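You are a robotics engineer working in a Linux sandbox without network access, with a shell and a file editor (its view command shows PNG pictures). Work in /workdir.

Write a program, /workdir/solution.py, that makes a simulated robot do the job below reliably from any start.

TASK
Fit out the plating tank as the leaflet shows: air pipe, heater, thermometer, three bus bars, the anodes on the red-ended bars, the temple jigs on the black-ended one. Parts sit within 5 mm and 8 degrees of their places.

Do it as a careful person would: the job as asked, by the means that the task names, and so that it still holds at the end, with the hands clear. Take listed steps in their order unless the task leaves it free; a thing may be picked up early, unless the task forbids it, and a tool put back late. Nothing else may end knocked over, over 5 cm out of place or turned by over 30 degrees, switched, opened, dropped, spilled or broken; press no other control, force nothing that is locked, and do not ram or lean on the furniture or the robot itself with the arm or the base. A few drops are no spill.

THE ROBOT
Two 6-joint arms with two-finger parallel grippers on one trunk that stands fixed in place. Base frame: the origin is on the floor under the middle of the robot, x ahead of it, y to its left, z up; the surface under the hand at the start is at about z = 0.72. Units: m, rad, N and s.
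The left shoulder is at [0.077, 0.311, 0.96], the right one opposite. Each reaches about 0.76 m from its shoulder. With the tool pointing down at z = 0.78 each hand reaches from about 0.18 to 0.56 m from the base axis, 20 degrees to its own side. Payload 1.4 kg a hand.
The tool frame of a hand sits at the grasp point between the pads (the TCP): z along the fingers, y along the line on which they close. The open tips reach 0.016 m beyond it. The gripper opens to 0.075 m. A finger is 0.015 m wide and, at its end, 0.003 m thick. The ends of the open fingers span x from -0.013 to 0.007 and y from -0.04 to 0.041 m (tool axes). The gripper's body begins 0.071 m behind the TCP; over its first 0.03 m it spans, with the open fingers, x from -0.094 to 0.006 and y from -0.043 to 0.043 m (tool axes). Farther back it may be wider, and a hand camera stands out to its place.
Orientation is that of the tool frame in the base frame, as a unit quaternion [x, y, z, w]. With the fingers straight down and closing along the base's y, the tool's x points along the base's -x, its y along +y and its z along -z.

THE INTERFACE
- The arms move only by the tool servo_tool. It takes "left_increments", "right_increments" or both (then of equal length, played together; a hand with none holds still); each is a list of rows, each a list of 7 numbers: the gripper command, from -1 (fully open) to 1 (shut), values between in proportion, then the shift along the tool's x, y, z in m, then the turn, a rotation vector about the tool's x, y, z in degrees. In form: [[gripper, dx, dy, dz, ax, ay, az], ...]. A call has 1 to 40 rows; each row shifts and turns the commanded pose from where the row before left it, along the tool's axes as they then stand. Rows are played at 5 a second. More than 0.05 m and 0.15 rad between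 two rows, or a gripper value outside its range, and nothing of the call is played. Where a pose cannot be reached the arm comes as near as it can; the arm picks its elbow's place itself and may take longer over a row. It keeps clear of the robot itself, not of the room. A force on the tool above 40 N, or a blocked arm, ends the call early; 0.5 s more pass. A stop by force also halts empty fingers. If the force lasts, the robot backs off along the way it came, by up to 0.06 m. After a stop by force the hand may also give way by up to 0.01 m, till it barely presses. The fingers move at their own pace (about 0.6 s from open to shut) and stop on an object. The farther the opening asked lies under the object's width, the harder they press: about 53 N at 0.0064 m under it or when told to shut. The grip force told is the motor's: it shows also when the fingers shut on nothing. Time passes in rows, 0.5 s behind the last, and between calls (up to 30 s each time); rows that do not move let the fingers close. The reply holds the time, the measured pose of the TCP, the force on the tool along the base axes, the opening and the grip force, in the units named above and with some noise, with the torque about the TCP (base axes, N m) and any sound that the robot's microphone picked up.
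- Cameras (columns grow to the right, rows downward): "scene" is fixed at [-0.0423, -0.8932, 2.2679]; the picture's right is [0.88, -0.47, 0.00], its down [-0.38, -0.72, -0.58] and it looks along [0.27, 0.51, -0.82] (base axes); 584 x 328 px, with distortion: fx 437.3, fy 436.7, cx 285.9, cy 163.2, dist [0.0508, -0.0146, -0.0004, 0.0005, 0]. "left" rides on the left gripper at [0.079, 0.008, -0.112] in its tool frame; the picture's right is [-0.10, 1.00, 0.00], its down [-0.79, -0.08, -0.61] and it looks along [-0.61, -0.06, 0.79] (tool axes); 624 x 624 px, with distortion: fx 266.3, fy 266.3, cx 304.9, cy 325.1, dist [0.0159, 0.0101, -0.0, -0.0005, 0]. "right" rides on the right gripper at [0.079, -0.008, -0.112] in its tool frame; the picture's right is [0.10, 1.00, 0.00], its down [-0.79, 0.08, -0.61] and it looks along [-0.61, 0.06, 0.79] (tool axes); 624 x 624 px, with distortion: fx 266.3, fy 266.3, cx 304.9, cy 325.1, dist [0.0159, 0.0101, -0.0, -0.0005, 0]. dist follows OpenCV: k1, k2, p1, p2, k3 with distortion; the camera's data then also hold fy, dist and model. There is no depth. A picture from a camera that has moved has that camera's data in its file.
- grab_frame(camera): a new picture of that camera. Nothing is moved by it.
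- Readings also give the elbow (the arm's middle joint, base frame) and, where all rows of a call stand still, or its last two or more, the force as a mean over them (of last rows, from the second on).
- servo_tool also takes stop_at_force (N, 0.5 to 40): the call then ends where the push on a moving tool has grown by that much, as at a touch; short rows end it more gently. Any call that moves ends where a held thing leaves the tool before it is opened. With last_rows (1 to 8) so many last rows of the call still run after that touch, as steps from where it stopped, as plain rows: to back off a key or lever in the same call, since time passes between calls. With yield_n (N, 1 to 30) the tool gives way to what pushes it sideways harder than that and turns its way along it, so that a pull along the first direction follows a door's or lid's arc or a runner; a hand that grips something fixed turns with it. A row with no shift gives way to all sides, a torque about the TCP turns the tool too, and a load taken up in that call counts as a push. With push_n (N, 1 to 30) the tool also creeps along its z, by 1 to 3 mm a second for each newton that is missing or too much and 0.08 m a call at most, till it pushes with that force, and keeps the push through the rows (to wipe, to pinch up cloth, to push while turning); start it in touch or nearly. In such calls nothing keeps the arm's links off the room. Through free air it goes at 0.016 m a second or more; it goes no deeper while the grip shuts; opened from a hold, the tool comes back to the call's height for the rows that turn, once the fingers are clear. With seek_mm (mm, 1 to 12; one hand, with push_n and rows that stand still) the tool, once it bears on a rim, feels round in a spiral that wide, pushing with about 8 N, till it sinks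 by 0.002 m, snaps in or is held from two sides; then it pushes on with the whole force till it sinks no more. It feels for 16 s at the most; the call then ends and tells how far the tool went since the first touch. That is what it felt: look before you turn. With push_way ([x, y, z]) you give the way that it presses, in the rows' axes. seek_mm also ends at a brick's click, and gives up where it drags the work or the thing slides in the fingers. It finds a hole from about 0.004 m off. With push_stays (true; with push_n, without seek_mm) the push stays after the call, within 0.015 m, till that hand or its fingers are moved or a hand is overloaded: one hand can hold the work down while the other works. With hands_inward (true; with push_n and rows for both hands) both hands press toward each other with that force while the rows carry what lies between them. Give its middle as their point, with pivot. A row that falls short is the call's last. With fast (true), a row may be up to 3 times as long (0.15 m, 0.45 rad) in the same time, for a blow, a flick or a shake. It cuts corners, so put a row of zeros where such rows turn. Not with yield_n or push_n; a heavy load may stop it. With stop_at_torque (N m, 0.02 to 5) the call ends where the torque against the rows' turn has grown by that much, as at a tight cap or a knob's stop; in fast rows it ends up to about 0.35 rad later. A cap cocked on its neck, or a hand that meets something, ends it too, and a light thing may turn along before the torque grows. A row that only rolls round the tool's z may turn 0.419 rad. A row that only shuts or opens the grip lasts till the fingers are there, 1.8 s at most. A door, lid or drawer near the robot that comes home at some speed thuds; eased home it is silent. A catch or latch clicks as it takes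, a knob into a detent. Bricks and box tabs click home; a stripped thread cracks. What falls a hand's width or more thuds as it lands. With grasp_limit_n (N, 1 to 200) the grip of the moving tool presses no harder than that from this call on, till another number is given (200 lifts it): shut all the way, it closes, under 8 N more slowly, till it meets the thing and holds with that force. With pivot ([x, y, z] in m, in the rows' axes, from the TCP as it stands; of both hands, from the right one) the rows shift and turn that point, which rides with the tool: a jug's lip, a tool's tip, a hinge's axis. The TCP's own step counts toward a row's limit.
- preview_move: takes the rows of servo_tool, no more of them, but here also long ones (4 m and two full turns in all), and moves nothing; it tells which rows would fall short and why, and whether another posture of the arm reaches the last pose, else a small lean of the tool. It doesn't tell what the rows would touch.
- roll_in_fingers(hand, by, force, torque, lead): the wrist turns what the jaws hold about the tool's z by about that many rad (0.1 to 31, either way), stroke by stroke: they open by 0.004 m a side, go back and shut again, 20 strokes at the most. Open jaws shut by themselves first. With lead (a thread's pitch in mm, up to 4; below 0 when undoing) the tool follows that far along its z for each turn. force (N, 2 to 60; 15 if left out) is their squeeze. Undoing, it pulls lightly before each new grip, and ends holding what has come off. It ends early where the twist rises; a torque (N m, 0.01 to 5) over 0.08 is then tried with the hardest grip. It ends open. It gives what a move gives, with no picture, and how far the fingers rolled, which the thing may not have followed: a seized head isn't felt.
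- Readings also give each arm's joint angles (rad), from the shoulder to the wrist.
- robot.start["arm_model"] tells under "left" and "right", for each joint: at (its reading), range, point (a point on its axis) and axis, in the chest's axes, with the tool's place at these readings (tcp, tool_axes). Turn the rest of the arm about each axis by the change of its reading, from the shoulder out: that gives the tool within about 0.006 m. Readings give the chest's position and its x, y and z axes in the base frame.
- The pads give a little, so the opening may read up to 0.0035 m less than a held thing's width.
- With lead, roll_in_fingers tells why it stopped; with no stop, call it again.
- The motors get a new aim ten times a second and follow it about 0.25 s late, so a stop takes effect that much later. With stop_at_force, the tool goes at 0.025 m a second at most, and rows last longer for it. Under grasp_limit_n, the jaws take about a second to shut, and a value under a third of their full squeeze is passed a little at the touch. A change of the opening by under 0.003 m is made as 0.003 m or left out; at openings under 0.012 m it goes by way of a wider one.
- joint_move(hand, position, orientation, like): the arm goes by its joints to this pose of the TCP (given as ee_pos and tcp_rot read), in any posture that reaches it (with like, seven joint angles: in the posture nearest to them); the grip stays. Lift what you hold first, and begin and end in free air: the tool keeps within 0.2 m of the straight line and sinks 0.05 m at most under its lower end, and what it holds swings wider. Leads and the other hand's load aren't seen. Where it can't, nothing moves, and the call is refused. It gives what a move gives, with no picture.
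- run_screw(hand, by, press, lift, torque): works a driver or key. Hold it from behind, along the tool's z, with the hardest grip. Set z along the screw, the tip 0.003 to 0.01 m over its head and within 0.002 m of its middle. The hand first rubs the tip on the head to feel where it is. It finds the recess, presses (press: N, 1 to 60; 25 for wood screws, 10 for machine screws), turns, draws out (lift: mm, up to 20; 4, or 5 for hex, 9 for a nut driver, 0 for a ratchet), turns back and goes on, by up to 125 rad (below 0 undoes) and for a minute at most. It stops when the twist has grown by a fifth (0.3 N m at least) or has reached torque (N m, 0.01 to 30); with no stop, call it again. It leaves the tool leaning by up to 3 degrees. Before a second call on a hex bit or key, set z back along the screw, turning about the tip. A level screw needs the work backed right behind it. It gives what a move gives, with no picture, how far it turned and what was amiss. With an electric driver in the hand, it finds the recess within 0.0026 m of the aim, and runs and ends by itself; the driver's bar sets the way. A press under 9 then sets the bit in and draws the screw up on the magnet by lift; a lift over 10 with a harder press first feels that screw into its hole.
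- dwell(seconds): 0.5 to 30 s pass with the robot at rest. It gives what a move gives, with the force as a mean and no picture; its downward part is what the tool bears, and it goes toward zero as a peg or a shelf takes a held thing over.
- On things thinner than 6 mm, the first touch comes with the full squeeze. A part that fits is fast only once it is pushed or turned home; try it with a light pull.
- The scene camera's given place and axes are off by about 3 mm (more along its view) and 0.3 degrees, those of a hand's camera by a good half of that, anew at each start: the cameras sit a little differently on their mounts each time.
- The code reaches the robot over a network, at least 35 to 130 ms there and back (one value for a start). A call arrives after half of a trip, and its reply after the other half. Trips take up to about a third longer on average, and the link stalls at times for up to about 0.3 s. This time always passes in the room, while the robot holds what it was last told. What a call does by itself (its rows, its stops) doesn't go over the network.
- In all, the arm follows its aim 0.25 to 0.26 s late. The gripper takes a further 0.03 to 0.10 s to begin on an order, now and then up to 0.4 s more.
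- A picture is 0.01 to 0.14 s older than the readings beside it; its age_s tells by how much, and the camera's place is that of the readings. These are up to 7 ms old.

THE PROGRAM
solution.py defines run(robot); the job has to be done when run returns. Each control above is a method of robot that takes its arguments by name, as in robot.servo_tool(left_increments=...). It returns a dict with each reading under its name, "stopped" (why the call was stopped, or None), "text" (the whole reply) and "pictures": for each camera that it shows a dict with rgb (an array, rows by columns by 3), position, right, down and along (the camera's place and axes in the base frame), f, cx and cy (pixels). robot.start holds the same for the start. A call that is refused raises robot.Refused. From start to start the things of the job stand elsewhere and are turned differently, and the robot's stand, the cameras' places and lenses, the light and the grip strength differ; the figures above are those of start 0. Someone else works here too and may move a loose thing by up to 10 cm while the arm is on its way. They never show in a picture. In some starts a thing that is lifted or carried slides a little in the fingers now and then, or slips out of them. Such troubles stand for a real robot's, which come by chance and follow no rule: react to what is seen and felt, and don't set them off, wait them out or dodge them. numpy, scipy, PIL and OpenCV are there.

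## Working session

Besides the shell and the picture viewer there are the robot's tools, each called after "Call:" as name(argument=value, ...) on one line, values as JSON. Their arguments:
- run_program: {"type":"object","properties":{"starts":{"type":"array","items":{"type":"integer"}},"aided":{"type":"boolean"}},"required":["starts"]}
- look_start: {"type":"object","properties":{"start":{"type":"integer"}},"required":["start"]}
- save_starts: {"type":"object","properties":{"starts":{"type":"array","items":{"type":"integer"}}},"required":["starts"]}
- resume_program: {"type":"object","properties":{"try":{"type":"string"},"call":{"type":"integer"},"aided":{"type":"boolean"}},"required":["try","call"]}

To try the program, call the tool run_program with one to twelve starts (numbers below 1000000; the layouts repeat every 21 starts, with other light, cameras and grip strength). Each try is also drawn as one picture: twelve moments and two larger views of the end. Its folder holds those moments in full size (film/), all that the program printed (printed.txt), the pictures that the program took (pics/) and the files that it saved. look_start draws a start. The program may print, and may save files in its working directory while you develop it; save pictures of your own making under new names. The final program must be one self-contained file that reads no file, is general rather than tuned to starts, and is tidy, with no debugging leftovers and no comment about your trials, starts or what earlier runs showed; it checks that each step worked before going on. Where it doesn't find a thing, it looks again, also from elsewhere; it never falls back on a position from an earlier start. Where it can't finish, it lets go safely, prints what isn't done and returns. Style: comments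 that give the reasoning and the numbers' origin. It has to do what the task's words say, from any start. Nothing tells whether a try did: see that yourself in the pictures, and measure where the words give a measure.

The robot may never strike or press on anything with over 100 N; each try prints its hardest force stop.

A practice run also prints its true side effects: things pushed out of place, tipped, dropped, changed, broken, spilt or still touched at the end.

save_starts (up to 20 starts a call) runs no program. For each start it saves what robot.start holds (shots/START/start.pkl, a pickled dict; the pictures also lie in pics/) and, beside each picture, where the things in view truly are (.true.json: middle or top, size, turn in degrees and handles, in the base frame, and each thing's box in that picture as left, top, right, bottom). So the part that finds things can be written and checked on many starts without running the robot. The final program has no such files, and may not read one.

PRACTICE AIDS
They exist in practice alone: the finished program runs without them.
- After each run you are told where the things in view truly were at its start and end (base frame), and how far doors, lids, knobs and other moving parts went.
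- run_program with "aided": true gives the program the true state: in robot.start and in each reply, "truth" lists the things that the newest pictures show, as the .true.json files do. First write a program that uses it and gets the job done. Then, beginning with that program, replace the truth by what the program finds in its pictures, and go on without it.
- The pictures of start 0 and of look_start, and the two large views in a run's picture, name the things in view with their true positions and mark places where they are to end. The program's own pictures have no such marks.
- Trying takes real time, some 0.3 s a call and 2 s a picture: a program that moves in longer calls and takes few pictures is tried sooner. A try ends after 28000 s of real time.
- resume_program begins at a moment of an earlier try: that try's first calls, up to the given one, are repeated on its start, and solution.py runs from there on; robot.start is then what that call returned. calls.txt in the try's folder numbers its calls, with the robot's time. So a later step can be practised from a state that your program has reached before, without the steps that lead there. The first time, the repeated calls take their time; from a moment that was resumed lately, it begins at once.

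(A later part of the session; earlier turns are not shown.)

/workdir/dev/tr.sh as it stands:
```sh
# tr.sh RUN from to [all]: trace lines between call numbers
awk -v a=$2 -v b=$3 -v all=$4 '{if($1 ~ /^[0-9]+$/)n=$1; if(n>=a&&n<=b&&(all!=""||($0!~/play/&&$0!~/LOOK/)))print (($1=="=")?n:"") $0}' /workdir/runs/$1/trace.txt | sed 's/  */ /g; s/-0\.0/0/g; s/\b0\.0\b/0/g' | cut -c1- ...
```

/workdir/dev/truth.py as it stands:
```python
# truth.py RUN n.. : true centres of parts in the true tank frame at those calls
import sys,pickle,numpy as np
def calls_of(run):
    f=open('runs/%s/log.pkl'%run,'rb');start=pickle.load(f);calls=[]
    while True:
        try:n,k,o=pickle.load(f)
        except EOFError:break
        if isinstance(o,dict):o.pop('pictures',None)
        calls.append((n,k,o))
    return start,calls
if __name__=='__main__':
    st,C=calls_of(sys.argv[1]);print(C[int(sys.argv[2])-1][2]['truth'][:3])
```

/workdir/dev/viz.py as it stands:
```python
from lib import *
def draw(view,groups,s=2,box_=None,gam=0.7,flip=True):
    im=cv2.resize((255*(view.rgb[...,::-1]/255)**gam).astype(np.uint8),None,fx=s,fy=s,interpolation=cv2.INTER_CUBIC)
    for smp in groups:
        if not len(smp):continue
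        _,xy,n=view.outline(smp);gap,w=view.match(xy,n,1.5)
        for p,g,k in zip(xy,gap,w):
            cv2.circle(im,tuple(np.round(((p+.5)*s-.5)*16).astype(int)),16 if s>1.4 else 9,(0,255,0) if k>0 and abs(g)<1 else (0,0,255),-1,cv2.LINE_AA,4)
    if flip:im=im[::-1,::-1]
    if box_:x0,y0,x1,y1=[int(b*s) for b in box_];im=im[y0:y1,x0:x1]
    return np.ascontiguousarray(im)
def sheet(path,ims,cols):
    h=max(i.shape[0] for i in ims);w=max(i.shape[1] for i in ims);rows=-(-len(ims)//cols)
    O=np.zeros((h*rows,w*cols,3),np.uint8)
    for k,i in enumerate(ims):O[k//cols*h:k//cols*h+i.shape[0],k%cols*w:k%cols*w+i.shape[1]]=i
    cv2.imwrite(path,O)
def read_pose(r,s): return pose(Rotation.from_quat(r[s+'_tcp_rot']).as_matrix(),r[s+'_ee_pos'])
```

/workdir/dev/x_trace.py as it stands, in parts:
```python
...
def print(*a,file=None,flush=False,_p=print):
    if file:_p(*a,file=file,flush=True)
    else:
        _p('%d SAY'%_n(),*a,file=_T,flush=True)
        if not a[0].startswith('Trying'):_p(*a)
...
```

Call:
run_program(starts=[2,7,1,3,9,19], aided=true)

```text
start 2: the program ran to its end; ended at 1452 s after 1308 calls; force stops 0; side effects: none; picture: runs/019_start2/film.png
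truly, at the start (base frame, m): plating tank middle [0.568, -0.096, 0.779], turned -85.0 degrees; air pipe middle [0.369, -0.376, 0.797], turned -85.0 degrees; rod heater middle [0.378, 0.228, 0.799], turned -61.0 degrees; stem thermometer middle [0.402, 0.184, 0.795], turned -61.0 degrees; red-ended bus bar middle [0.38, -0.095, 0.74], turned -95.0 degrees; black-ended bus bar middle [0.35, -0.092, 0.74], turned -95.0 degrees; red-ended bus bar middle [0.41, -0.098, 0.74], turned -95.0 degrees; nickel anode middle [0.494, 0.211, 0.805], turned -80.0 degrees; nickel anode middle [0.506, 0.138, 0.805], turned -80.0 degrees; nickel anode middle [0.563, 0.223, 0.805], turned -80.0 degrees; nickel anode middle [0.575, 0.15, 0.805], turned -80.0 degrees; temple jig middle [0.495, -0.331, 0.805], turned -99.0 degrees; temple jig middle [0.564, -0.342, 0.805], turned -99.0 degrees; bar rest middle [0.38, -0.095, 0.729], turned -95.0 degrees; heater holder middle [0.39, 0.206, 0.772], turned -61.0 degrees; jig stand middle [0.53, -0.337, 0.78], turned -99.0 degrees
truly, at the end (base frame, m): plating tank middle [0.568, -0.096, 0.779], turned -85.0 degrees; air pipe middle [0.566, -0.081, 0.805], turned -84.0 degrees; rod heater middle [0.583, 0.017, 0.813], turned -85.0 degrees; stem thermometer middle [0.605, -0.204, 0.809], turned -85.0 degrees; red-ended bus bar middle [0.52, -0.102, 0.838], turned -85.0 degrees; black-ended bus bar middle [0.568, -0.096, 0.838], turned -85.0 degrees; red-ended bus bar middle [0.616, -0.092, 0.838], turned -85.0 degrees; nickel anode middle [0.611, -0.041, 0.813], turned -85.0 degrees; nickel anode middle [0.621, -0.141, 0.813], turned -85.0 degrees; nickel anode middle [0.516, -0.053, 0.813], turned -85.0 degrees; nickel anode middle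 [0.524, -0.151, 0.813], turned -85.0 degrees; temple jig middle [0.573, -0.156, 0.813], turned -85.0 degrees; temple jig middle [0.562, -0.036, 0.813], turned -85.0 degrees; heater holder middle [0.39, 0.205, 0.772], turned -61.0 degrees; jig stand middle [0.53, -0.337, 0.78], turned -99.0 degrees; anode stand middle [0.528, 0.193, 0.78], turned -81.0 degrees
The tank is fitted out.
worst 2.4 mm; moved plati 0/0, heate 1/0, jig s 0/0; calls 1308

start 7: the program ran to its end; ended at 1674 s after 1557 calls; force stops 0; side effects: none; picture: runs/019_start7/film.png
truly, at the start (base frame, m): plating tank middle [0.593, -0.086, 0.779], turned -90.0 degrees; air pipe middle [0.43, -0.398, 0.797], turned -91.0 degrees; rod heater middle [0.394, 0.23, 0.799], turned -104.0 degrees; stem thermometer middle [0.382, 0.181, 0.795], turned -104.0 degrees; red-ended bus bar middle [0.383, -0.06, 0.74], turned -101.0 degrees; black-ended bus bar middle [0.354, -0.054, 0.74], turned -101.0 degrees; red-ended bus bar middle [0.412, -0.066, 0.74], turned -101.0 degrees; nickel anode middle [0.503, 0.203, 0.805], turned -93.0 degrees; nickel anode middle [0.499, 0.129, 0.805], turned -93.0 degrees; nickel anode middle [0.573, 0.2, 0.805], turned -93.0 degrees; nickel anode middle [0.569, 0.126, 0.805], turned -93.0 degrees; temple jig middle [0.511, -0.319, 0.805], turned -89.0 degrees; temple jig middle [0.581, -0.317, 0.805], turned -89.0 degrees; bar rest middle [0.383, -0.06, 0.729], turned -101.0 degrees; heater holder middle [0.388, 0.206, 0.772], turned -104.0 degrees; jig stand middle [0.546, -0.318, 0.78], turned -89.0 degrees
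truly, at the end (base frame, m): plating tank middle [0.593, -0.086, 0.779], turned -90.0 degrees; air pipe middle [0.592, -0.07, 0.805], turned -90.0 degrees; rod heater middle [0.619, 0.025, 0.813], turned -90.0 degrees; stem thermometer middle [0.619, -0.197, 0.809], turned -90.0 degrees; red-ended bus bar middle [0.546, -0.089, 0.838], turned -90.0 degrees; black-ended bus bar middle [0.593, -0.085, 0.838], turned -90.0 degrees; red-ended bus bar middle [0.642, -0.086, 0.838], turned -90.0 degrees; nickel anode middle [0.641, -0.036, 0.813], turned -90.0 degrees; nickel anode middle [0.642, -0.136, 0.813], turned -90.0 degrees; nickel anode middle [0.546, -0.037, 0.813], turned -90.0 degrees; nickel anode middle [0.546, -0.138, 0.813], turned -90.0 degrees; temple jig middle [0.593, -0.146, 0.813], turned -90.0 degrees; temple jig middle [0.592, -0.025, 0.813], turned -90.0 degrees; heater holder middle [0.388, 0.206, 0.772], turned -104.0 degrees; jig stand middle [0.546, -0.318, 0.78], turned -88.0 degrees; anode stand middle [0.552, 0.206, 0.78], turned -108.0 degrees
The tank is fitted out.
worst 2.9 mm; moved plati 0/0, heate 0/0, jig s 0/1; calls 1557

start 1: the program ran to its end; ended at 1515 s after 1298 calls; force stops 0; side effects: none; picture: runs/019_start1/film.png
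truly, at the start (base frame, m): plating tank middle [0.555, -0.078, 0.779], turned -79.0 degrees; air pipe middle [0.423, -0.434, 0.797], turned -98.0 degrees; rod heater middle [0.373, 0.205, 0.799], turned -67.0 degrees; stem thermometer middle [0.392, 0.159, 0.795], turned -67.0 degrees; red-ended bus bar middle [0.372, -0.085, 0.74], turned -94.0 degrees; black-ended bus bar middle [0.342, -0.083, 0.74], turned -94.0 degrees; red-ended bus bar middle [0.402, -0.088, 0.74], turned -94.0 degrees; nickel anode middle [0.499, 0.218, 0.805], turned -98.0 degrees; nickel anode middle [0.489, 0.145, 0.805], turned -98.0 degrees; nickel anode middle [0.569, 0.209, 0.805], turned -98.0 degrees; nickel anode middle [0.559, 0.136, 0.805], turned -98.0 degrees; temple jig middle [0.547, -0.343, 0.805], turned -96.0 degrees; temple jig middle [0.617, -0.35, 0.805], turned -96.0 degrees; bar rest middle [0.372, -0.085, 0.729], turned -94.0 degrees; heater holder middle [0.383, 0.182, 0.772], turned -67.0 degrees; anode stand middle [0.529, 0.177, 0.78], turned -98.0 degrees
truly, at the end (base frame, m): plating tank middle [0.555, -0.078, 0.779], turned -79.0 degrees; air pipe middle [0.551, -0.062, 0.805], turned -79.0 degrees; rod heater middle [0.559, 0.037, 0.813], turned -78.0 degrees; stem thermometer middle [0.602, -0.181, 0.809], turned -79.0 degrees; red-ended bus bar middle [0.507, -0.086, 0.838], turned -79.0 degrees; black-ended bus bar middle [0.555, -0.078, 0.838], turned -79.0 degrees; red-ended bus bar middle [0.602, -0.069, 0.838], turned -79.0 degrees; nickel anode middle [0.592, -0.019, 0.813], turned -79.0 degrees; nickel anode middle [0.612, -0.117, 0.813], turned -79.0 degrees; nickel anode middle [0.497, -0.038, 0.813], turned -79.0 degrees; nickel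 anode middle [0.517, -0.136, 0.813], turned -79.0 degrees; temple jig middle [0.566, -0.137, 0.813], turned -79.0 degrees; temple jig middle [0.543, -0.02, 0.813], turned -80.0 degrees; heater holder middle [0.383, 0.182, 0.772], turned -67.0 degrees; jig stand middle [0.582, -0.347, 0.78], turned -96.0 degrees; anode stand middle [0.529, 0.177, 0.78], turned -98.0 degrees
The tank is fitted out.
worst 2.0 mm; moved plati 0/0, heate 0/0, anode 0/0; calls 1298

start 3: the program ran to its end; ended at 657 s after 575 calls; force stops 0; side effects: none; picture: runs/019_start3/film.png
truly, at the start (base frame, m): plating tank middle [0.543, -0.065, 0.779], turned -96.0 degrees; air pipe middle [0.363, -0.406, 0.797], turned -94.0 degrees; rod heater middle [0.397, 0.26, 0.799], turned -78.0 degrees; stem thermometer middle [0.408, 0.211, 0.795], turned -78.0 degrees; red-ended bus bar middle [0.383, -0.074, 0.74], turned -90.0 degrees; black-ended bus bar middle [0.353, -0.074, 0.74], turned -90.0 degrees; red-ended bus bar middle [0.413, -0.074, 0.74], turned -90.0 degrees; nickel anode middle [0.553, 0.256, 0.805], turned -126.0 degrees; nickel anode middle [0.509, 0.196, 0.805], turned -126.0 degrees; nickel anode middle [0.61, 0.215, 0.805], turned -126.0 degrees; nickel anode middle [0.566, 0.155, 0.805], turned -126.0 degrees; temple jig middle [0.485, -0.297, 0.805], turned -94.0 degrees; temple jig middle [0.555, -0.302, 0.805], turned -94.0 degrees; bar rest middle [0.383, -0.074, 0.729], turned -90.0 degrees; heater holder middle [0.402, 0.235, 0.772], turned -78.0 degrees; jig stand middle [0.521, -0.3, 0.78], turned -94.0 degrees
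truly, at the end (base frame, m): plating tank middle [0.543, -0.065, 0.779], turned -96.0 degrees; air pipe middle [0.543, -0.049, 0.805], turned -97.0 degrees; rod heater middle [0.581, 0.042, 0.813], turned -96.0 degrees; stem thermometer middle [0.558, -0.178, 0.809], turned -96.0 degrees; red-ended bus bar middle [0.377, -0.072, 0.74], turned -89.0 degrees; black-ended bus bar middle [0.543, -0.064, 0.838], turned -96.0 degrees; red-ended bus bar middle [0.591, -0.068, 0.838], turned -96.0 degrees; nickel anode middle [0.553, 0.256, 0.805], turned -126.0 degrees; nickel anode middle [0.509, 0.196, 0.805], turned -126.0 degrees; nickel anode middle [0.61, 0.215, 0.805], turned -126.0 degrees; nickel anode middle [0.566, 0.155, 0.805], turned -126.0 degrees; temple jig middle [0.485, -0.297, 0.805], turned -94.0 degrees; temple jig middle [0.555, -0.302, 0.805], turned -94.0 degrees; heater holder middle [0.402, 0.235, 0.772], turned -78.0 degrees; jig stand middle [0.521, -0.3, 0.78], turned -94.0 degrees; anode stand middle [0.559, 0.206, 0.78], turned -126.0 degrees
Giving up: the bus bar would not go into its place.
Not done: near red bar, far right anode, far left anode, near right anode, near left anode, right jig, left jig.
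worst 296.9 mm; moved plati 0/0, heate 0/0, jig s 0/0; calls 575

start 9: the program ran to its end; ended at 1582 s after 1364 calls; force stops 0; side effects: none; picture: runs/019_start9/film.png
truly, at the start (base frame, m): plating tank middle [0.569, -0.057, 0.779], turned -79.0 degrees; air pipe middle [0.456, -0.43, 0.797], turned -76.0 degrees; rod heater middle [0.364, 0.26, 0.799], turned -69.0 degrees; stem thermometer middle [0.381, 0.213, 0.795], turned -69.0 degrees; red-ended bus bar middle [0.374, -0.038, 0.74], turned -87.0 degrees; black-ended bus bar middle [0.344, -0.04, 0.74], turned -87.0 degrees; red-ended bus bar middle [0.404, -0.037, 0.74], turned -87.0 degrees; nickel anode middle [0.499, 0.264, 0.805], turned -74.0 degrees; nickel anode middle [0.519, 0.192, 0.805], turned -74.0 degrees; nickel anode middle [0.566, 0.283, 0.805], turned -74.0 degrees; nickel anode middle [0.586, 0.212, 0.805], turned -74.0 degrees; temple jig middle [0.574, -0.317, 0.805], turned -88.0 degrees; temple jig middle [0.644, -0.314, 0.805], turned -88.0 degrees; bar rest middle [0.374, -0.038, 0.729], turned -87.0 degrees; heater holder middle [0.372, 0.237, 0.772], turned -69.0 degrees; jig stand middle [0.609, -0.316, 0.78], turned -88.0 degrees
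truly, at the end (base frame, m): plating tank middle [0.569, -0.057, 0.779], turned -79.0 degrees; air pipe middle [0.565, -0.042, 0.805], turned -79.0 degrees; rod heater middle [0.572, 0.056, 0.813], turned -79.0 degrees; stem thermometer middle [0.617, -0.161, 0.809], turned -79.0 degrees; red-ended bus bar middle [0.521, -0.066, 0.838], turned -79.0 degrees; black-ended bus bar middle [0.569, -0.057, 0.838], turned -79.0 degrees; red-ended bus bar middle [0.616, -0.049, 0.838], turned -79.0 degrees; nickel anode middle [0.605, 0.002, 0.813], turned -79.0 degrees; nickel anode middle [0.625, -0.098, 0.813], turned -79.0 degrees; nickel anode middle [0.512, -0.018, 0.813], turned -79.0 degrees; nickel anode middle [0.53, -0.115, 0.813], turned -79.0 degrees; temple jig middle [0.58, -0.116, 0.813], turned -79.0 degrees; temple jig middle [0.556, 0.002, 0.813], turned -79.0 degrees; heater holder middle [0.373, 0.236, 0.772], turned -70.0 degrees; anode stand middle [0.542, 0.238, 0.78], turned -74.0 degrees; jig stand middle [0.609, -0.316, 0.78], turned -88.0 degrees
The tank is fitted out.
worst 2.2 mm; moved plati 0/0, heate 1/-1, jig s 0/0; calls 1364

start 19: the program ran to its end; ended at 1517 s after 1305 calls; force stops 0; side effects: none; picture: runs/019_start19/film.png
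truly, at the start (base frame, m): plating tank middle [0.59, -0.093, 0.779], turned -92.0 degrees; air pipe middle [0.396, -0.305, 0.797], turned -93.0 degrees; rod heater middle [0.377, 0.252, 0.799], turned -109.0 degrees; stem thermometer middle [0.361, 0.205, 0.795], turned -109.0 degrees; red-ended bus bar middle [0.364, -0.027, 0.74], turned -91.0 degrees; black-ended bus bar middle [0.334, -0.026, 0.74], turned -91.0 degrees; red-ended bus bar middle [0.394, -0.027, 0.74], turned -91.0 degrees; nickel anode middle [0.502, 0.211, 0.805], turned -83.0 degrees; nickel anode middle [0.511, 0.138, 0.805], turned -83.0 degrees; nickel anode middle [0.572, 0.22, 0.805], turned -83.0 degrees; nickel anode middle [0.581, 0.147, 0.805], turned -83.0 degrees; temple jig middle [0.53, -0.359, 0.805], turned -66.0 degrees; temple jig middle [0.594, -0.33, 0.805], turned -66.0 degrees; bar rest middle [0.364, -0.027, 0.729], turned -91.0 degrees; heater holder middle [0.369, 0.229, 0.772], turned -109.0 degrees; jig stand middle [0.563, -0.344, 0.78], turned -66.0 degrees
truly, at the end (base frame, m): plating tank middle [0.59, -0.093, 0.779], turned -92.0 degrees; air pipe middle [0.59, -0.078, 0.805], turned -93.0 degrees; rod heater middle [0.621, 0.016, 0.813], turned -92.0 degrees; stem thermometer middle [0.612, -0.205, 0.809], turned -91.0 degrees; red-ended bus bar middle [0.542, -0.089, 0.838], turned -92.0 degrees; black-ended bus bar middle [0.59, -0.093, 0.838], turned -92.0 degrees; red-ended bus bar middle [0.638, -0.094, 0.838], turned -92.0 degrees; nickel anode middle [0.64, -0.045, 0.813], turned -92.0 degrees; nickel anode middle [0.636, -0.145, 0.813], turned -92.0 degrees; nickel anode middle [0.544, -0.04, 0.813], turned -92.0 degrees; nickel anode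 middle [0.54, -0.139, 0.813], turned -92.0 degrees; temple jig middle [0.587, -0.152, 0.813], turned -92.0 degrees; temple jig middle [0.592, -0.032, 0.813], turned -92.0 degrees; heater holder middle [0.368, 0.229, 0.772], turned -108.0 degrees; jig stand middle [0.563, -0.344, 0.78], turned -66.0 degrees; anode stand middle [0.541, 0.179, 0.78], turned -83.0 degrees
The tank is fitted out.
worst 2.1 mm; moved plati 0/0, heate 1/1, jig s 0/0; calls 1305
```

```bash
cd /workdir; for s in 2 7 1 9 19; do echo == $s; grep -E "SAY|FIND|FOUND|SCORE" runs/019_start$s/trace.txt | cut -c1-600; done; echo == 3;  grep -E "SAY|FIND|FOUND|PICK|PUT" runs/019_start3/trace.txt | cut -c1-200
```

```text
== 2
972 SAY Trying again: the anode has slid in the fingers.
1307 SAY The tank is fitted out.
SCORE air pipe[0.3 1.0 -0.0] y1 t0 | heater[-0.1 -0.7 -0.0] y0 t0 | thermometer[-0.1 0.9 1.8] y0 t0 | far red bar[0.4 0.2 0.3] y0 t0 | black bar[0.0 0.0 0.3] y0 t0 | near red bar[1.6 -0.3 0.3] y0 t0 | far right anode[-0.3 0.5 0.4] y0 t5 | far left anode[-0.8 -0.3 0.4] y0 t5 | near right anode[0.7 -1.1 0.4] y0 t5 | near left anode[2.4 -0.0 0.4] y0 t5 | right jig[0.2 -0.3 0.2] y0 t3 | left jig[-0.3 -0.2 0.2] y0 t4
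1308 SAY worst 2.4 mm; moved plati 0/0, heate 1/0, jig s 0/0; calls 1308
== 7
130 SAY Trying again: the heater has slid in the fingers.
515 SAY Trying again: the bus bar is held up on its way in.
555 SAY Trying again: the bus bar is held up on its way in.
600 SAY Trying again: the bus bar is held up on its way in.
1556 SAY The tank is fitted out.
SCORE air pipe[-0.6 0.7 -0.1] y0 t0 | heater[0.1 0.6 -0.0] y0 t0 | thermometer[0.1 -0.6 1.7] y0 t0 | far red bar[0.3 1.0 0.3] y0 t0 | black bar[-1.0 0.0 0.3] y0 t0 | near red bar[2.7 1.0 0.3] y0 t0 | far right anode[0.3 0.5 0.4] y0 t5 | far left anode[0.3 0.1 0.4] y0 t5 | near right anode[1.7 0.5 0.4] y0 t5 | near left anode[0.7 1.1 0.4] y0 t5 | right jig[-0.0 -0.1 0.2] y0 t2 | left jig[-1.0 -0.4 0.2] y0 t3
1557 SAY worst 2.9 mm; moved plati 0/0, heate 0/0, jig s 0/1; calls 1557
== 1
1297 SAY The tank is fitted out.
SCORE air pipe[-1.1 0.9 -0.0] y0 t0 | heater[-0.9 1.0 -0.0] y1 t0 | thermometer[-0.7 -0.6 1.8] y0 t0 | far red bar[0.6 -0.1 0.3] y0 t0 | black bar[0.0 0.0 0.3] y0 t0 | near red bar[-1.8 -0.6 0.3] y0 t0 | far right anode[-0.4 -0.2 0.4] y0 t5 | far left anode[-0.4 -0.1 0.4] y0 t5 | near right anode[-0.8 -1.0 0.4] y0 t5 | near left anode[-0.8 -1.0 0.4] y0 t5 | right jig[0.0 -0.8 0.2] y0 t3 | left jig[0.8 0.1 0.2] y-1 t1
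1298 SAY worst 2.0 mm; moved plati 0/0, heate 0/0, anode 0/0; calls 1298
== 9
92 SAY Trying again: the air pipe has slid in the fingers.
96 SAY Trying again: the air pipe has slid in the fingers.
1363 SAY The tank is fitted out.
SCORE air pipe[-0.1 0.7 -0.0] y0 t0 | heater[0.8 -0.6 -0.0] y0 t0 | thermometer[0.5 0.4 1.8] y0 t0 | far red bar[1.5 -0.3 0.3] y0 t0 | black bar[0.0 0.0 0.3] y0 t0 | near red bar[-0.7 -0.8 0.3] y0 t0 | far right anode[1.3 -1.4 0.4] y0 t5 | far left anode[-0.7 -1.2 0.4] y0 t5 | near right anode[-0.9 -1.9 0.4] y0 t5 | near left anode[0.5 -0.3 0.4] y0 t3 | right jig[0.0 -0.7 0.2] y0 t3 | left jig[-0.4 -0.8 0.2] y0 t2
1364 SAY worst 2.2 mm; moved plati 0/0, heate 1/-1, jig s 0/0; calls 1364
== 19
1304 SAY The tank is fitted out.
SCORE air pipe[0.4 1.0 -0.0] y-1 t0 | heater[0.9 0.7 -0.0] y0 t0 | thermometer[0.0 0.4 1.8] y1 t0 | far red bar[-0.9 0.0 0.3] y0 t0 | black bar[-0.0 0.0 0.3] y0 t0 | near red bar[-2.1 -0.1 0.3] y0 t0 | far right anode[0.1 -0.2 0.4] y0 t5 | far left anode[0.1 -0.1 0.4] y0 t5 | near right anode[-2.1 -0.3 0.4] y0 t5 | near left anode[-1.1 -0.2 0.4] y0 t5 | right jig[-0.9 -0.4 0.2] y0 t3 | left jig[-1.0 -0.1 0.2] y0 t3
1305 SAY worst 2.1 mm; moved plati 0/0, heate 1/1, jig s 0/0; calls 1305
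== 3
18 PICK air pipe right az 110 tilt 49 lean 0
51 PUT air pipe tank u 0 v 0 lean 0
97 PICK heater left az 70 tilt 40 lean 0
135 PUT heater tank u -111 v 26 lean 0
185 PICK thermometer right az 120 tilt 49 lean 0
224 PUT thermometer tank u 111 v 26 lean 0
273 PICK bus bar right az 180 tilt 25 lean 22
303 PUT bus bar tank u 0 v 48 lean 22
347 SAY Trying again: the bus bar is held up on its way in.
347 PUT bus bar tank u 0 v 48 lean 18
389 SAY Trying again: the bus bar is held up on its way in.
389 PUT bus bar tank u 0 v 48 lean 18
434 PICK bus bar right az 180 tilt 31 lean 6
465 PUT bus bar tank u 0 v 0 lean 6
511 PICK bus bar right az 180 tilt 25 lean 0
543 PUT bus bar tank u 0 v -48 lean 0
544 SAY Trying again: the right arm was stopped on its way.
550 FIND near red bar
552 FOUND bus bar [-5.4 -8.3 -7.1][-2.0 1.0 0.1]
552 SAY Trying again: no hand reaches with the bus bar.
552 FIND near red bar
554 FOUND bus bar [-6.1 -8.4 -7.9][-2.1 1.2 0.1]
554 SAY Trying again: no hand reaches with the bus bar.
554 FIND near red bar
556 FOUND bus bar [-5.6 -8.4 -6.7][-2.2 1.1 -0.0]
556 SAY Trying again: no hand reaches with the bus bar.
556 FIND near red bar
558 FOUND bus bar [-7.3 -8.6 -10.3][-2.0 2.3 -0.0]
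558 SAY Trying again: no hand reaches with the bus bar.
558 FIND near red bar
560 FOUND bus bar [-6.4 -8.4 -8.1][-2.1 1.8 0.0]
560 SAY Trying again: no hand reaches with the bus bar.
560 FIND near red bar
562 FOUND bus bar [-7.0 -8.6 -9.3][-1.9 2.2 -0.0]
562 SAY Trying again: no hand reaches with the bus bar.
562 FIND near red bar
564 FOUND bus bar [-5.6 -8.4 -7.3][-2.2 0.5 0.0]
564 SAY Trying again: no hand reaches with the bus bar.
564 FIND near red bar
566 FOUND bus bar [-7.4 -8.7 -10.8][-1.6 1.8 -0.0]
566 SAY Trying again: no hand reaches with the bus bar.
566 FIND near red bar
568 FOUND bus bar [-5.3 -8.4 -6.9][-2.2 0.5 0.1]
568 SAY Trying again: no hand reaches with the bus bar.
568 FIND near red bar
570 FOUND bus bar [-6.4 -8.5 -9.2][-2.1 0.7 0.0]
570 SAY Trying again: no hand reaches with the bus bar.
570 FIND near red bar
572 FOUND bus bar [-7.1 -8.6 -10.6][-1.9 1.1 0.0]
572 SAY Trying again: no hand reaches with the bus bar.
572 SAY Giving up: the bus bar would not go into its place.
574 SAY Not done: near red bar, far right anode, far left anode, near right anode, near left anode, right jig, left jig.
575 SAY worst 296.9 mm; moved plati 0/0, heate 0/0, jig s 0/0; calls 575
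```

```bash
cd /workdir && bash dev/tr.sh 019_start3 511 554 all | cut -c1-330; grep -E "^ *544 " runs/019_start3/trace.txt; cat dev/show.py; python3 dev/show.py 019_start3 535 543 552
```

```text
 511 r play1 at [545 -68 920] miss [-0.8 0.5 -1.4] [0.5 -0.4 0] trim [-1.4 -1.8 2.2] F [1 0 -4] w 21.8 
511 PICK bus bar right az 180 tilt 25 lean 0
 512 r play20 at [384 -78 927] miss [-2.4 -0.1 -0.8] [-0.2 0.1 -0.3] trim [0 0 0] F [7 2 2] w 21.8 
 514 LOOK r tank 0.83 anode 0.65 heate 0.69 bar r 0.85
514 = bus bar 0.91 grip[1.7 -0.4 183.1][0 -0.2 -0.5] true[0.6 0.3 -0.1] tilt 0
 515 r play1 at [378 -76 783] miss [-5.8 -1.0 1.1] [-0.5 0.8 -0.3] trim [0 0 0] F [1 -1 2] w 21.8 
 517 LOOK r tank 0.77 anode 0.50 heate 0.69 bar r 0.84
517 = bus bar 0.89 grip[-0.6 -2.9 38.9][-0.2 -0.2 -0.3] true[0.6 0.4 -0.1] tilt 0
 518 r play1 at [384 -73 777] miss [-0.2 2.0 0.4] [0 -0.1 -0.3] trim [1.2 -0.2 -0.3] F [-1 -0 3] w 21.8 
 519 r play1 at [385 -74 773] miss [0.5 1.6 1.0] [0.1 -0.3 -0.1] trim [1.3 -1.0 -0.4] F [0 -0 4] w 21.8 
 520 r play1 at [384 -75 767] miss [-0.1 0.1 -0.1] [0.1 -0.3 -0.1] trim [1.0 -1.6 -0.8] F [-0 1 4] w 21.8 
 521 r play1 at [385 -75 762] miss [0.9 0.2 0.2] [0.1 -0.3 -0.1] trim [1.0 -1.6 -0.8] F [-2 -0 2] w 21.8 
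 522 r play1 at [384 -75 757] miss [0.3 0.2 -0.3] [0 -0.3 -0.1] trim [0.7 -1.7 -0.9] F [0 1 3] w 21.8 
 523 r play1 at [385 -75 753] miss [0.4 0.4 0.1] [0 -0.4 -0.1] trim [0.5 -1.8 -0.8] F [0 1 3] w 21.8 
 524 r play1 at [384 -76 747] miss [-0.5 -0.2 -0.5] [0.1 -0.3 0] trim [0.4 -2.0 -0.8] F [-1 0 3] w 21.8 
 525 r play1 at [384 -75 743] miss [0.2 0.1 -0.3] [0 -0.4 -0.1] trim [0.5 -1.9 -0.6] F [-0 -0 3] w 21.8 
 527 LOOK r tank 0.86 heate 0.67 bar r 0.71
527 = bus bar 0.81 grip[-1.1 -0.3 -0.6][1.0 0.1 0.1] true[0.9 0.9 -0.3] tilt 0
 528 r play1 at [386 -76 744] miss [1.9 1.1 0.2] [0.3 -0.6 0.1] trim [0.5 -1.8 -0.5] F [-3 -1 1] w 21.8 
 529 r play1 at [385 -75 744] miss [0.7 1.7 0.3] [0.5 -0.4 0.4] trim [-0.3 -2.2 -0.6] F [1 2 1] w 21.8 
 530 r play1 at [383 -77 743] miss [-1.3 -0.4 -1.1] [0.3 -0.1 0.2] trim [-0.6 -2.9 -0.7] F [3 2 -0] w 21.8 
 531 r play1 at [383 -78 743] miss [-1.8 -1.4 -1.1] [0.2 0.2 0.1] trim [-0.1 -2.8 -0.3] F [-1 0 -1] w 21.8 
 532 r play1 at [385 -76 744] miss [0.1 0.2 0.2] [0.4 0 0.3] trim [0.6 -2.2 0.1] F [-5 -2 0] w 21.8 
 533 r play2 at [385 -77 744] miss [0 -0.3 0.2] [0.3 0 0.2] trim [0.6 -2.2 0.1] F [-2 -1 0] w 5.8 
 535 LOOK r tank 0.87 anode 0.63 bar r 0.74
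535 = bus bar 0.72 grip[0.8 0 0.1][-0.4 0.1 0.2] true[1.5 1.1 -0.4] tilt 0
 536 r play1 at [384 -80 746] miss [0.1 -2.9 -2.0] [-0.3 0.3 0.1] trim [0.8 -1.9 -0.1] F [4 4 -6] w 5.8 
 537 r play1 at [383 -80 751] miss [-1.3 -1.9 -0.5] [-0.2 0.3 0.3] trim [0.8 -0.7 0.7] F [-0 0 -6] w 5.8 
 538 r play1 at [384 -78 756] miss [0.1 -0.7 0] [-0.1 0.2 0.2] trim [1.4 0 0.9] F [0 -1 -6] w 5.8 
 539 r play1 at [385 -78 767] miss [0.7 -0.4 0.4] [-0.1 0.2 0.2] trim [1.4 0.3 0.9] F [0 0 -6] w 5.8 
 540 r play1 at [384 -78 778] miss [0.1 -0.5 0] [-0.1 0.2 0.4] trim [1.1 0.5 0.8] F [0 0 -6] w 5.8 
 541 r play1 at [384 -78 789] miss [-0.1 0 0.2] [-0.1 0.2 0.4] trim [1.1 0.7 0.8] F [-1 -1 -7] w 5.8 
 543 LOOK r tank 0.78 anode 0.68 bar r 0.86
543 = bus bar 0.72 grip[0.9 0 0.3][-0.1 0.3 0.2] true[0.5 1.0 -0.4] tilt 1
543 PUT bus bar tank u 0 v -48 lean 0
 544 r play36 at [385 -76 863] miss [0 0 0] [0 0 0] trim [0 0 0] F [1 -0 -1] w 0 stopped in row 6 (right hand): the held thing left the tool; the commanded pose is now the measured one 
544 SAY Trying again: the right arm was stopped on its way.
 545 r play1 at [387 -77 874] miss [2.0 -0.2 0.9] [0.3 -0.4 -0.2] trim [0 0 0] F [0 -0 -4] w 0 
 546 r play1 at [386 -77 882] miss [1.0 0 0.6] [0.3 -0.4 -0.1] trim [-0.8 0.1 -0.4] F [1 0 -3] w 0 
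 547 r play1 at [386 -77 892] miss [0.8 0.1 0.6] [0.3 -0.4 -0.1] trim [-1.2 0.1 -0.6] F [0 1 -4] w 0 
 548 r play1 at [385 -76 901] miss [-0.6 0.5 0.1] [0.4 -0.3 -0.1] trim [-1.5 0 -0.9] F [1 -1 -4] w 0 
 549 r play1 at [387 -77 911] miss [1.5 0.4 1.2] [0.2 -0.3 -0.3] trim [-1.3 -0.2 -0.9] F [-2 -1 -3] w 0 
 550 r play1 at [386 -78 919] miss [0 -0.1 -0.5] [0.2 0 -0.2] trim [-1.9 -0.4 -1.4] F [0 2 -3] w 0 
550 FIND near red bar
 552 LOOK r tank 0.84 anode 0.65 heate 0.71 bar r 0.81
552 FOUND bus bar [-5.4 -8.3 -7.1][-2.0 1.0 0.1]
552 SAY Trying again: no hand reaches with the bus bar.
552 FIND near red bar
 554 LOOK r tank 0.84 anode 0.65 heate 0.75 bar r 0.81
554 FOUND bus bar [-6.1 -8.4 -7.9][-2.1 1.2 0.1]
554 SAY Trying again: no hand reaches with the bus bar.
554 FIND near red bar
    544 r play36 at [385 -76 863] miss [0.0 0.0 0.0] [0.0 0.0 0.0] trim [0.0 0.0 0.0] F [1 -0 -1] w 0.0 stopped in row 6 (right hand): the held thing left the tool; the commanded pose is now the measured one 
544 SAY Trying again: the right arm was stopped on its way.
import sys,os,cv2,numpy as np
sys.path.insert(0,'dev')
from viz import sheet
run=sys.argv[1];ns=[a for a in sys.argv[2:] if a.isdigit()]
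have=sorted(int(f[:4]) for f in os.listdir('runs/%s/look'%run));ims=[]
for n in ns:
    n=max(h for h in have if h<=int(n))
    im=cv2.imread('runs/%s/look/%04d.jpg'%(run,n))
    im=im[170:] if 'full' not in sys.argv else im
    cv2.putText(im,str(n),(5,20),0,.6,(255,255,0),2);ims.append(im)
sheet('v/a.png',ims,3)
```

View /workdir/v/a.png

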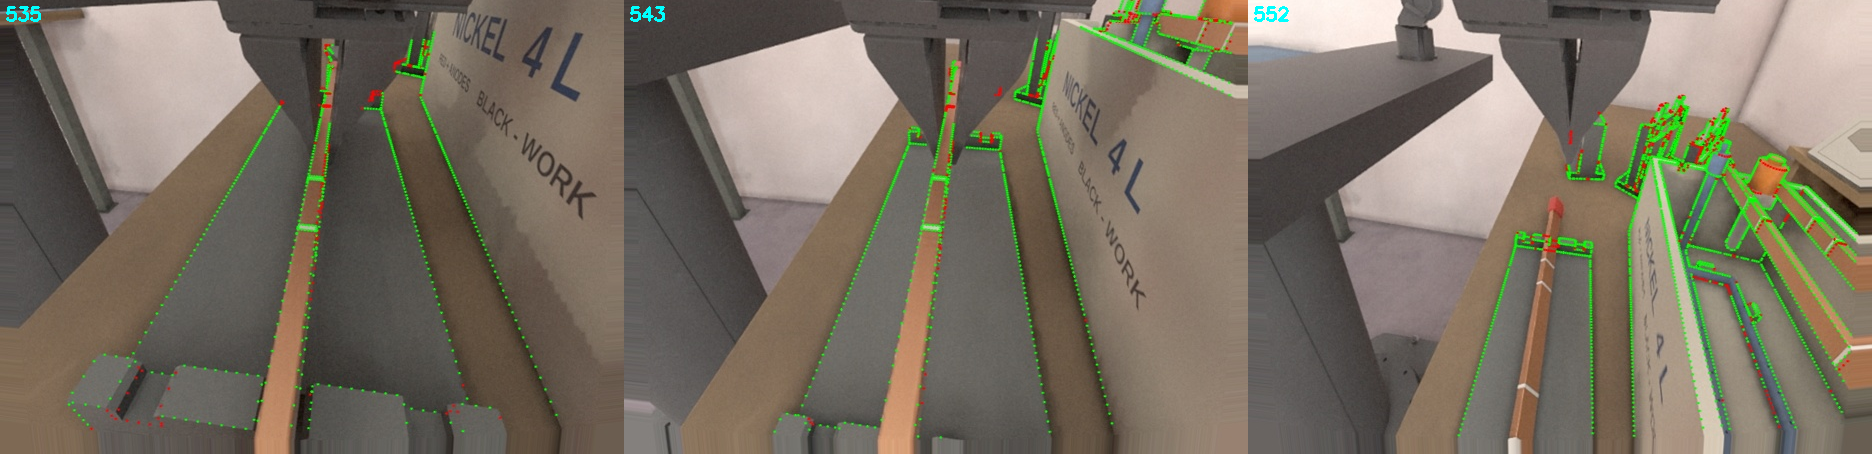

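```bash
cd /workdir && grep -l "left the tool" runs/*/trace.txt; grep -H "left the tool" runs/*/trace.txt | cut -c1-250; grep -H -E "slid in|fallen|been moved|not where" runs/01[6-9]*/trace.txt | cut -c1-150; python3 - <<'E'
import sys;sys.path.insert(0,'dev')
from truth import *
st,C=calls_of('019_start3')
for n in (543,544,545,552):
    o=C[n-1][2];print(n,C[n-1][0],o['text'][:900] if n==544 else '',[t for t in o.get('truth',[]) if 'red' in t['name']])
E
```

```text
runs/017_start0/trace.txt
runs/018_start5/trace.txt
runs/019_start3/trace.txt
runs/017_start0/trace.txt:    307 r play1 at [388 -43 770] miss [0.0 0.0 0.0] [0.0 0.0 0.0] trim [-0.1 1.9 2.4] F [1 0 -0] w 0.0 stopped in row 1 (right hand): the held thing left the tool; the commanded pose is now the measured one 
runs/018_start5/trace.txt:    760 l play1 at [556 236 884] miss [0.0 0.0 0.0] [0.0 0.0 0.0] trim [-1.4 0.8 -0.4] F [1 0 1] w 0.0 stopped in row 1 (left hand): the held thing left the tool; the commanded pose is now the measured one 
runs/019_start3/trace.txt:    544 r play36 at [385 -76 863] miss [0.0 0.0 0.0] [0.0 0.0 0.0] trim [0.0 0.0 0.0] F [1 -0 -1] w 0.0 stopped in row 6 (right hand): the held thing left the tool; the commanded pose is now the measured one 
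runs/017_start0/trace.txt:226 TROUBLE the thermometer has slid in the fingers
runs/017_start0/trace.txt:323 TROUBLE the bus bar has fallen out of the hand
runs/017_start5/trace.txt:253 TROUBLE the thermometer has slid in the fingers
runs/017_start5/trace.txt:1008 TROUBLE the anode is not where it was
runs/017_start7/trace.txt:75 TROUBLE the air pipe has slid in the fingers
runs/017_start7/trace.txt:90 TROUBLE the air pipe has slid in the fingers
runs/017_start7/trace.txt:117 TROUBLE the air pipe has slid in the fingers
runs/017_start7/trace.txt:132 TROUBLE the air pipe has slid in the fingers
runs/017_start7/trace.txt:741 TROUBLE the anode has slid in the fingers
runs/017_start7/trace.txt:753 TROUBLE the anode has slid in the fingers
runs/017_start7/trace.txt:845 TROUBLE the anode has slid in the fingers
runs/017_start7/trace.txt:859 TROUBLE the anode has slid in the fingers
runs/017_start7/trace.txt:974 TROUBLE the anode has slid in the fingers
runs/017_start7/trace.txt:1099 TROUBLE the anode has been moved
runs/018_start10/trace.txt:311 SAY Trying again: the bus bar has slid in the fingers.
runs/018_start12/trace.txt:238 SAY Trying again: the thermometer has slid in the fingers.
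runs/018_start12/trace.txt:570 SAY Trying again: the bus bar has been moved.
runs/018_start12/trace.txt:576 SAY Trying again: the bus bar has been moved.
runs/018_start12/trace.txt:1128 SAY Trying again: the anode has slid in the fingers.
runs/018_start2/trace.txt:394 SAY Trying again: the bus bar has slid in the fingers.
runs/018_start2/trace.txt:589 SAY Trying again: the anode has slid in the fingers.
runs/018_start2/trace.txt:592 SAY Trying again: the anode has slid in the fingers.
runs/018_start2/trace.txt:818 SAY Trying again: the anode has slid in the fingers.
runs/018_start4/trace.txt:877 SAY Trying again: the anode has slid in the fingers.
runs/018_start4/trace.txt:880 SAY Trying again: the anode has slid in the fingers.
runs/018_start5/trace.txt:763 SAY Trying again: the anode has fallen out of the hand.
runs/018_start7/trace.txt:777 SAY Trying again: the anode has slid in the fingers.
runs/018_start7/trace.txt:792 SAY Trying again: the anode has slid in the fingers.
runs/018_start7/trace.txt:1057 SAY Trying again: the anode has been moved.
runs/018_start7/trace.txt:1584 SAY Trying again: the jig has slid in the fingers.
runs/018_start7/trace.txt:1587 SAY Trying again: the jig has slid in the fingers.
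runs/018_start7/trace.txt:1638 SAY Trying again: the jig has slid in the fingers.
runs/018_start7/trace.txt:1682 SAY Trying again: the jig has slid in the fingers.
runs/018_start7/trace.txt:1685 SAY Trying again: the jig has slid in the fingers.
runs/019_start2/trace.txt:972 SAY Trying again: the anode has slid in the fingers.
runs/019_start7/trace.txt:130 SAY Trying again: the heater has slid in the fingers.
runs/019_start9/trace.txt:92 SAY Trying again: the air pipe has slid in the fingers.
runs/019_start9/trace.txt:96 SAY Trying again: the air pipe has slid in the fingers.
543 grab_frame  [{'name': 'red-ended bus bar', 'centre': [0.381, -0.077, 0.784], 'size': [0.32, 0.012, 0.02], 'yaw': -90.0, 'tilt': 1, 'foot_top_z': [0.773, 0.795]}, {'name': 'red-ended bus bar', 'centre': [0.591, -0.068, 0.838], 'size': [0.32, 0.012, 0.02], 'yaw': -96.0, 'tilt': 0, 'foot_top_z': [0.828, 0.848]}]
544 servo_tool clock: 615.0
left_ee_pos: [0.3176, 0.4206, 1.0302]
left_tcp_rot: [-0.027, 0.989, -0.001, 0.144]
left_wrist_force: [0.1, 0.0, 0.1]
left_torque: [-0.01, 0.01, -0.03]
left_grip_width: 0.0397
left_grasp_force: 0.0
left_joint angles: [-0.45, -0.024, 0.0, 1.637, 1.264, 1.45, -0.38]
left_elbow: [0.0719, 0.306, 1.224]
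right_ee_pos: [0.3852, -0.0763, 0.8634]
right_tcp_rot: [0.699, -0.675, -0.153, -0.181]
right_wrist_force: [1.1, -0.4, -1.1]
right_torque: [0.0, 0.02, -0.02]
right_grip_width: 0.0
right_grasp_force: 38.7
right_joint angles: [0.529, 0.379, 0.0, 1.852, 0.627, 1.178, -1.019]
right_elbow: [0.1618, -0.2408, 1.2051]
right joints allow a turn about the tool's z of: [3.142, -1.047]
chest position: [-0.0001, 0.0, 0.9601]
chest axes: [[1.0, 0.0, 0.0], [0.0, 1.0, 0.0], [0.0, 0.0, 1.0]]
stopped in row 6 (right hand): the held thing left the tool; the commanded pose is now the measured one [{'name': 'red-ended bus bar', 'centre': [0.377, -0.072, 0.74], 'size': [0.32, 0.012, 0.02], 'yaw': -89.0, 'tilt': 40, 'foot_top_z': [0.729, 0.752]}, {'name': 'red-ended bus bar', 'centre': [0.591, -0.068, 0.838], 'size': [0.32, 0.012, 0.02], 'yaw': -96.0, 'tilt': 0, 'foot_top_z': [0.828, 0.848]}]
545 servo_tool  [{'name': 'red-ended bus bar', 'centre': [0.377, -0.072, 0.74], 'size': [0.32, 0.012, 0.02], 'yaw': -89.0, 'tilt': 40, 'foot_top_z': [0.729, 0.752]}, {'name': 'red-ended bus bar', 'centre': [0.591, -0.068, 0.838], 'size': [0.32, 0.012, 0.02], 'yaw': -96.0, 'tilt': 0, 'foot_top_z': [0.828, 0.848]}]
552 grab_frame  [{'name': 'red-ended bus bar', 'centre': [0.377, -0.072, 0.74], 'size': [0.32, 0.012, 0.02], 'yaw': -89.0, 'tilt': 40, 'foot_top_z': [0.729, 0.752]}, {'name': 'red-ended bus bar', 'centre': [0.591, -0.068, 0.838], 'size': [0.32, 0.012, 0.02], 'yaw': -96.0, 'tilt': 0, 'foot_top_z': [0.828, 0.848]}]
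```

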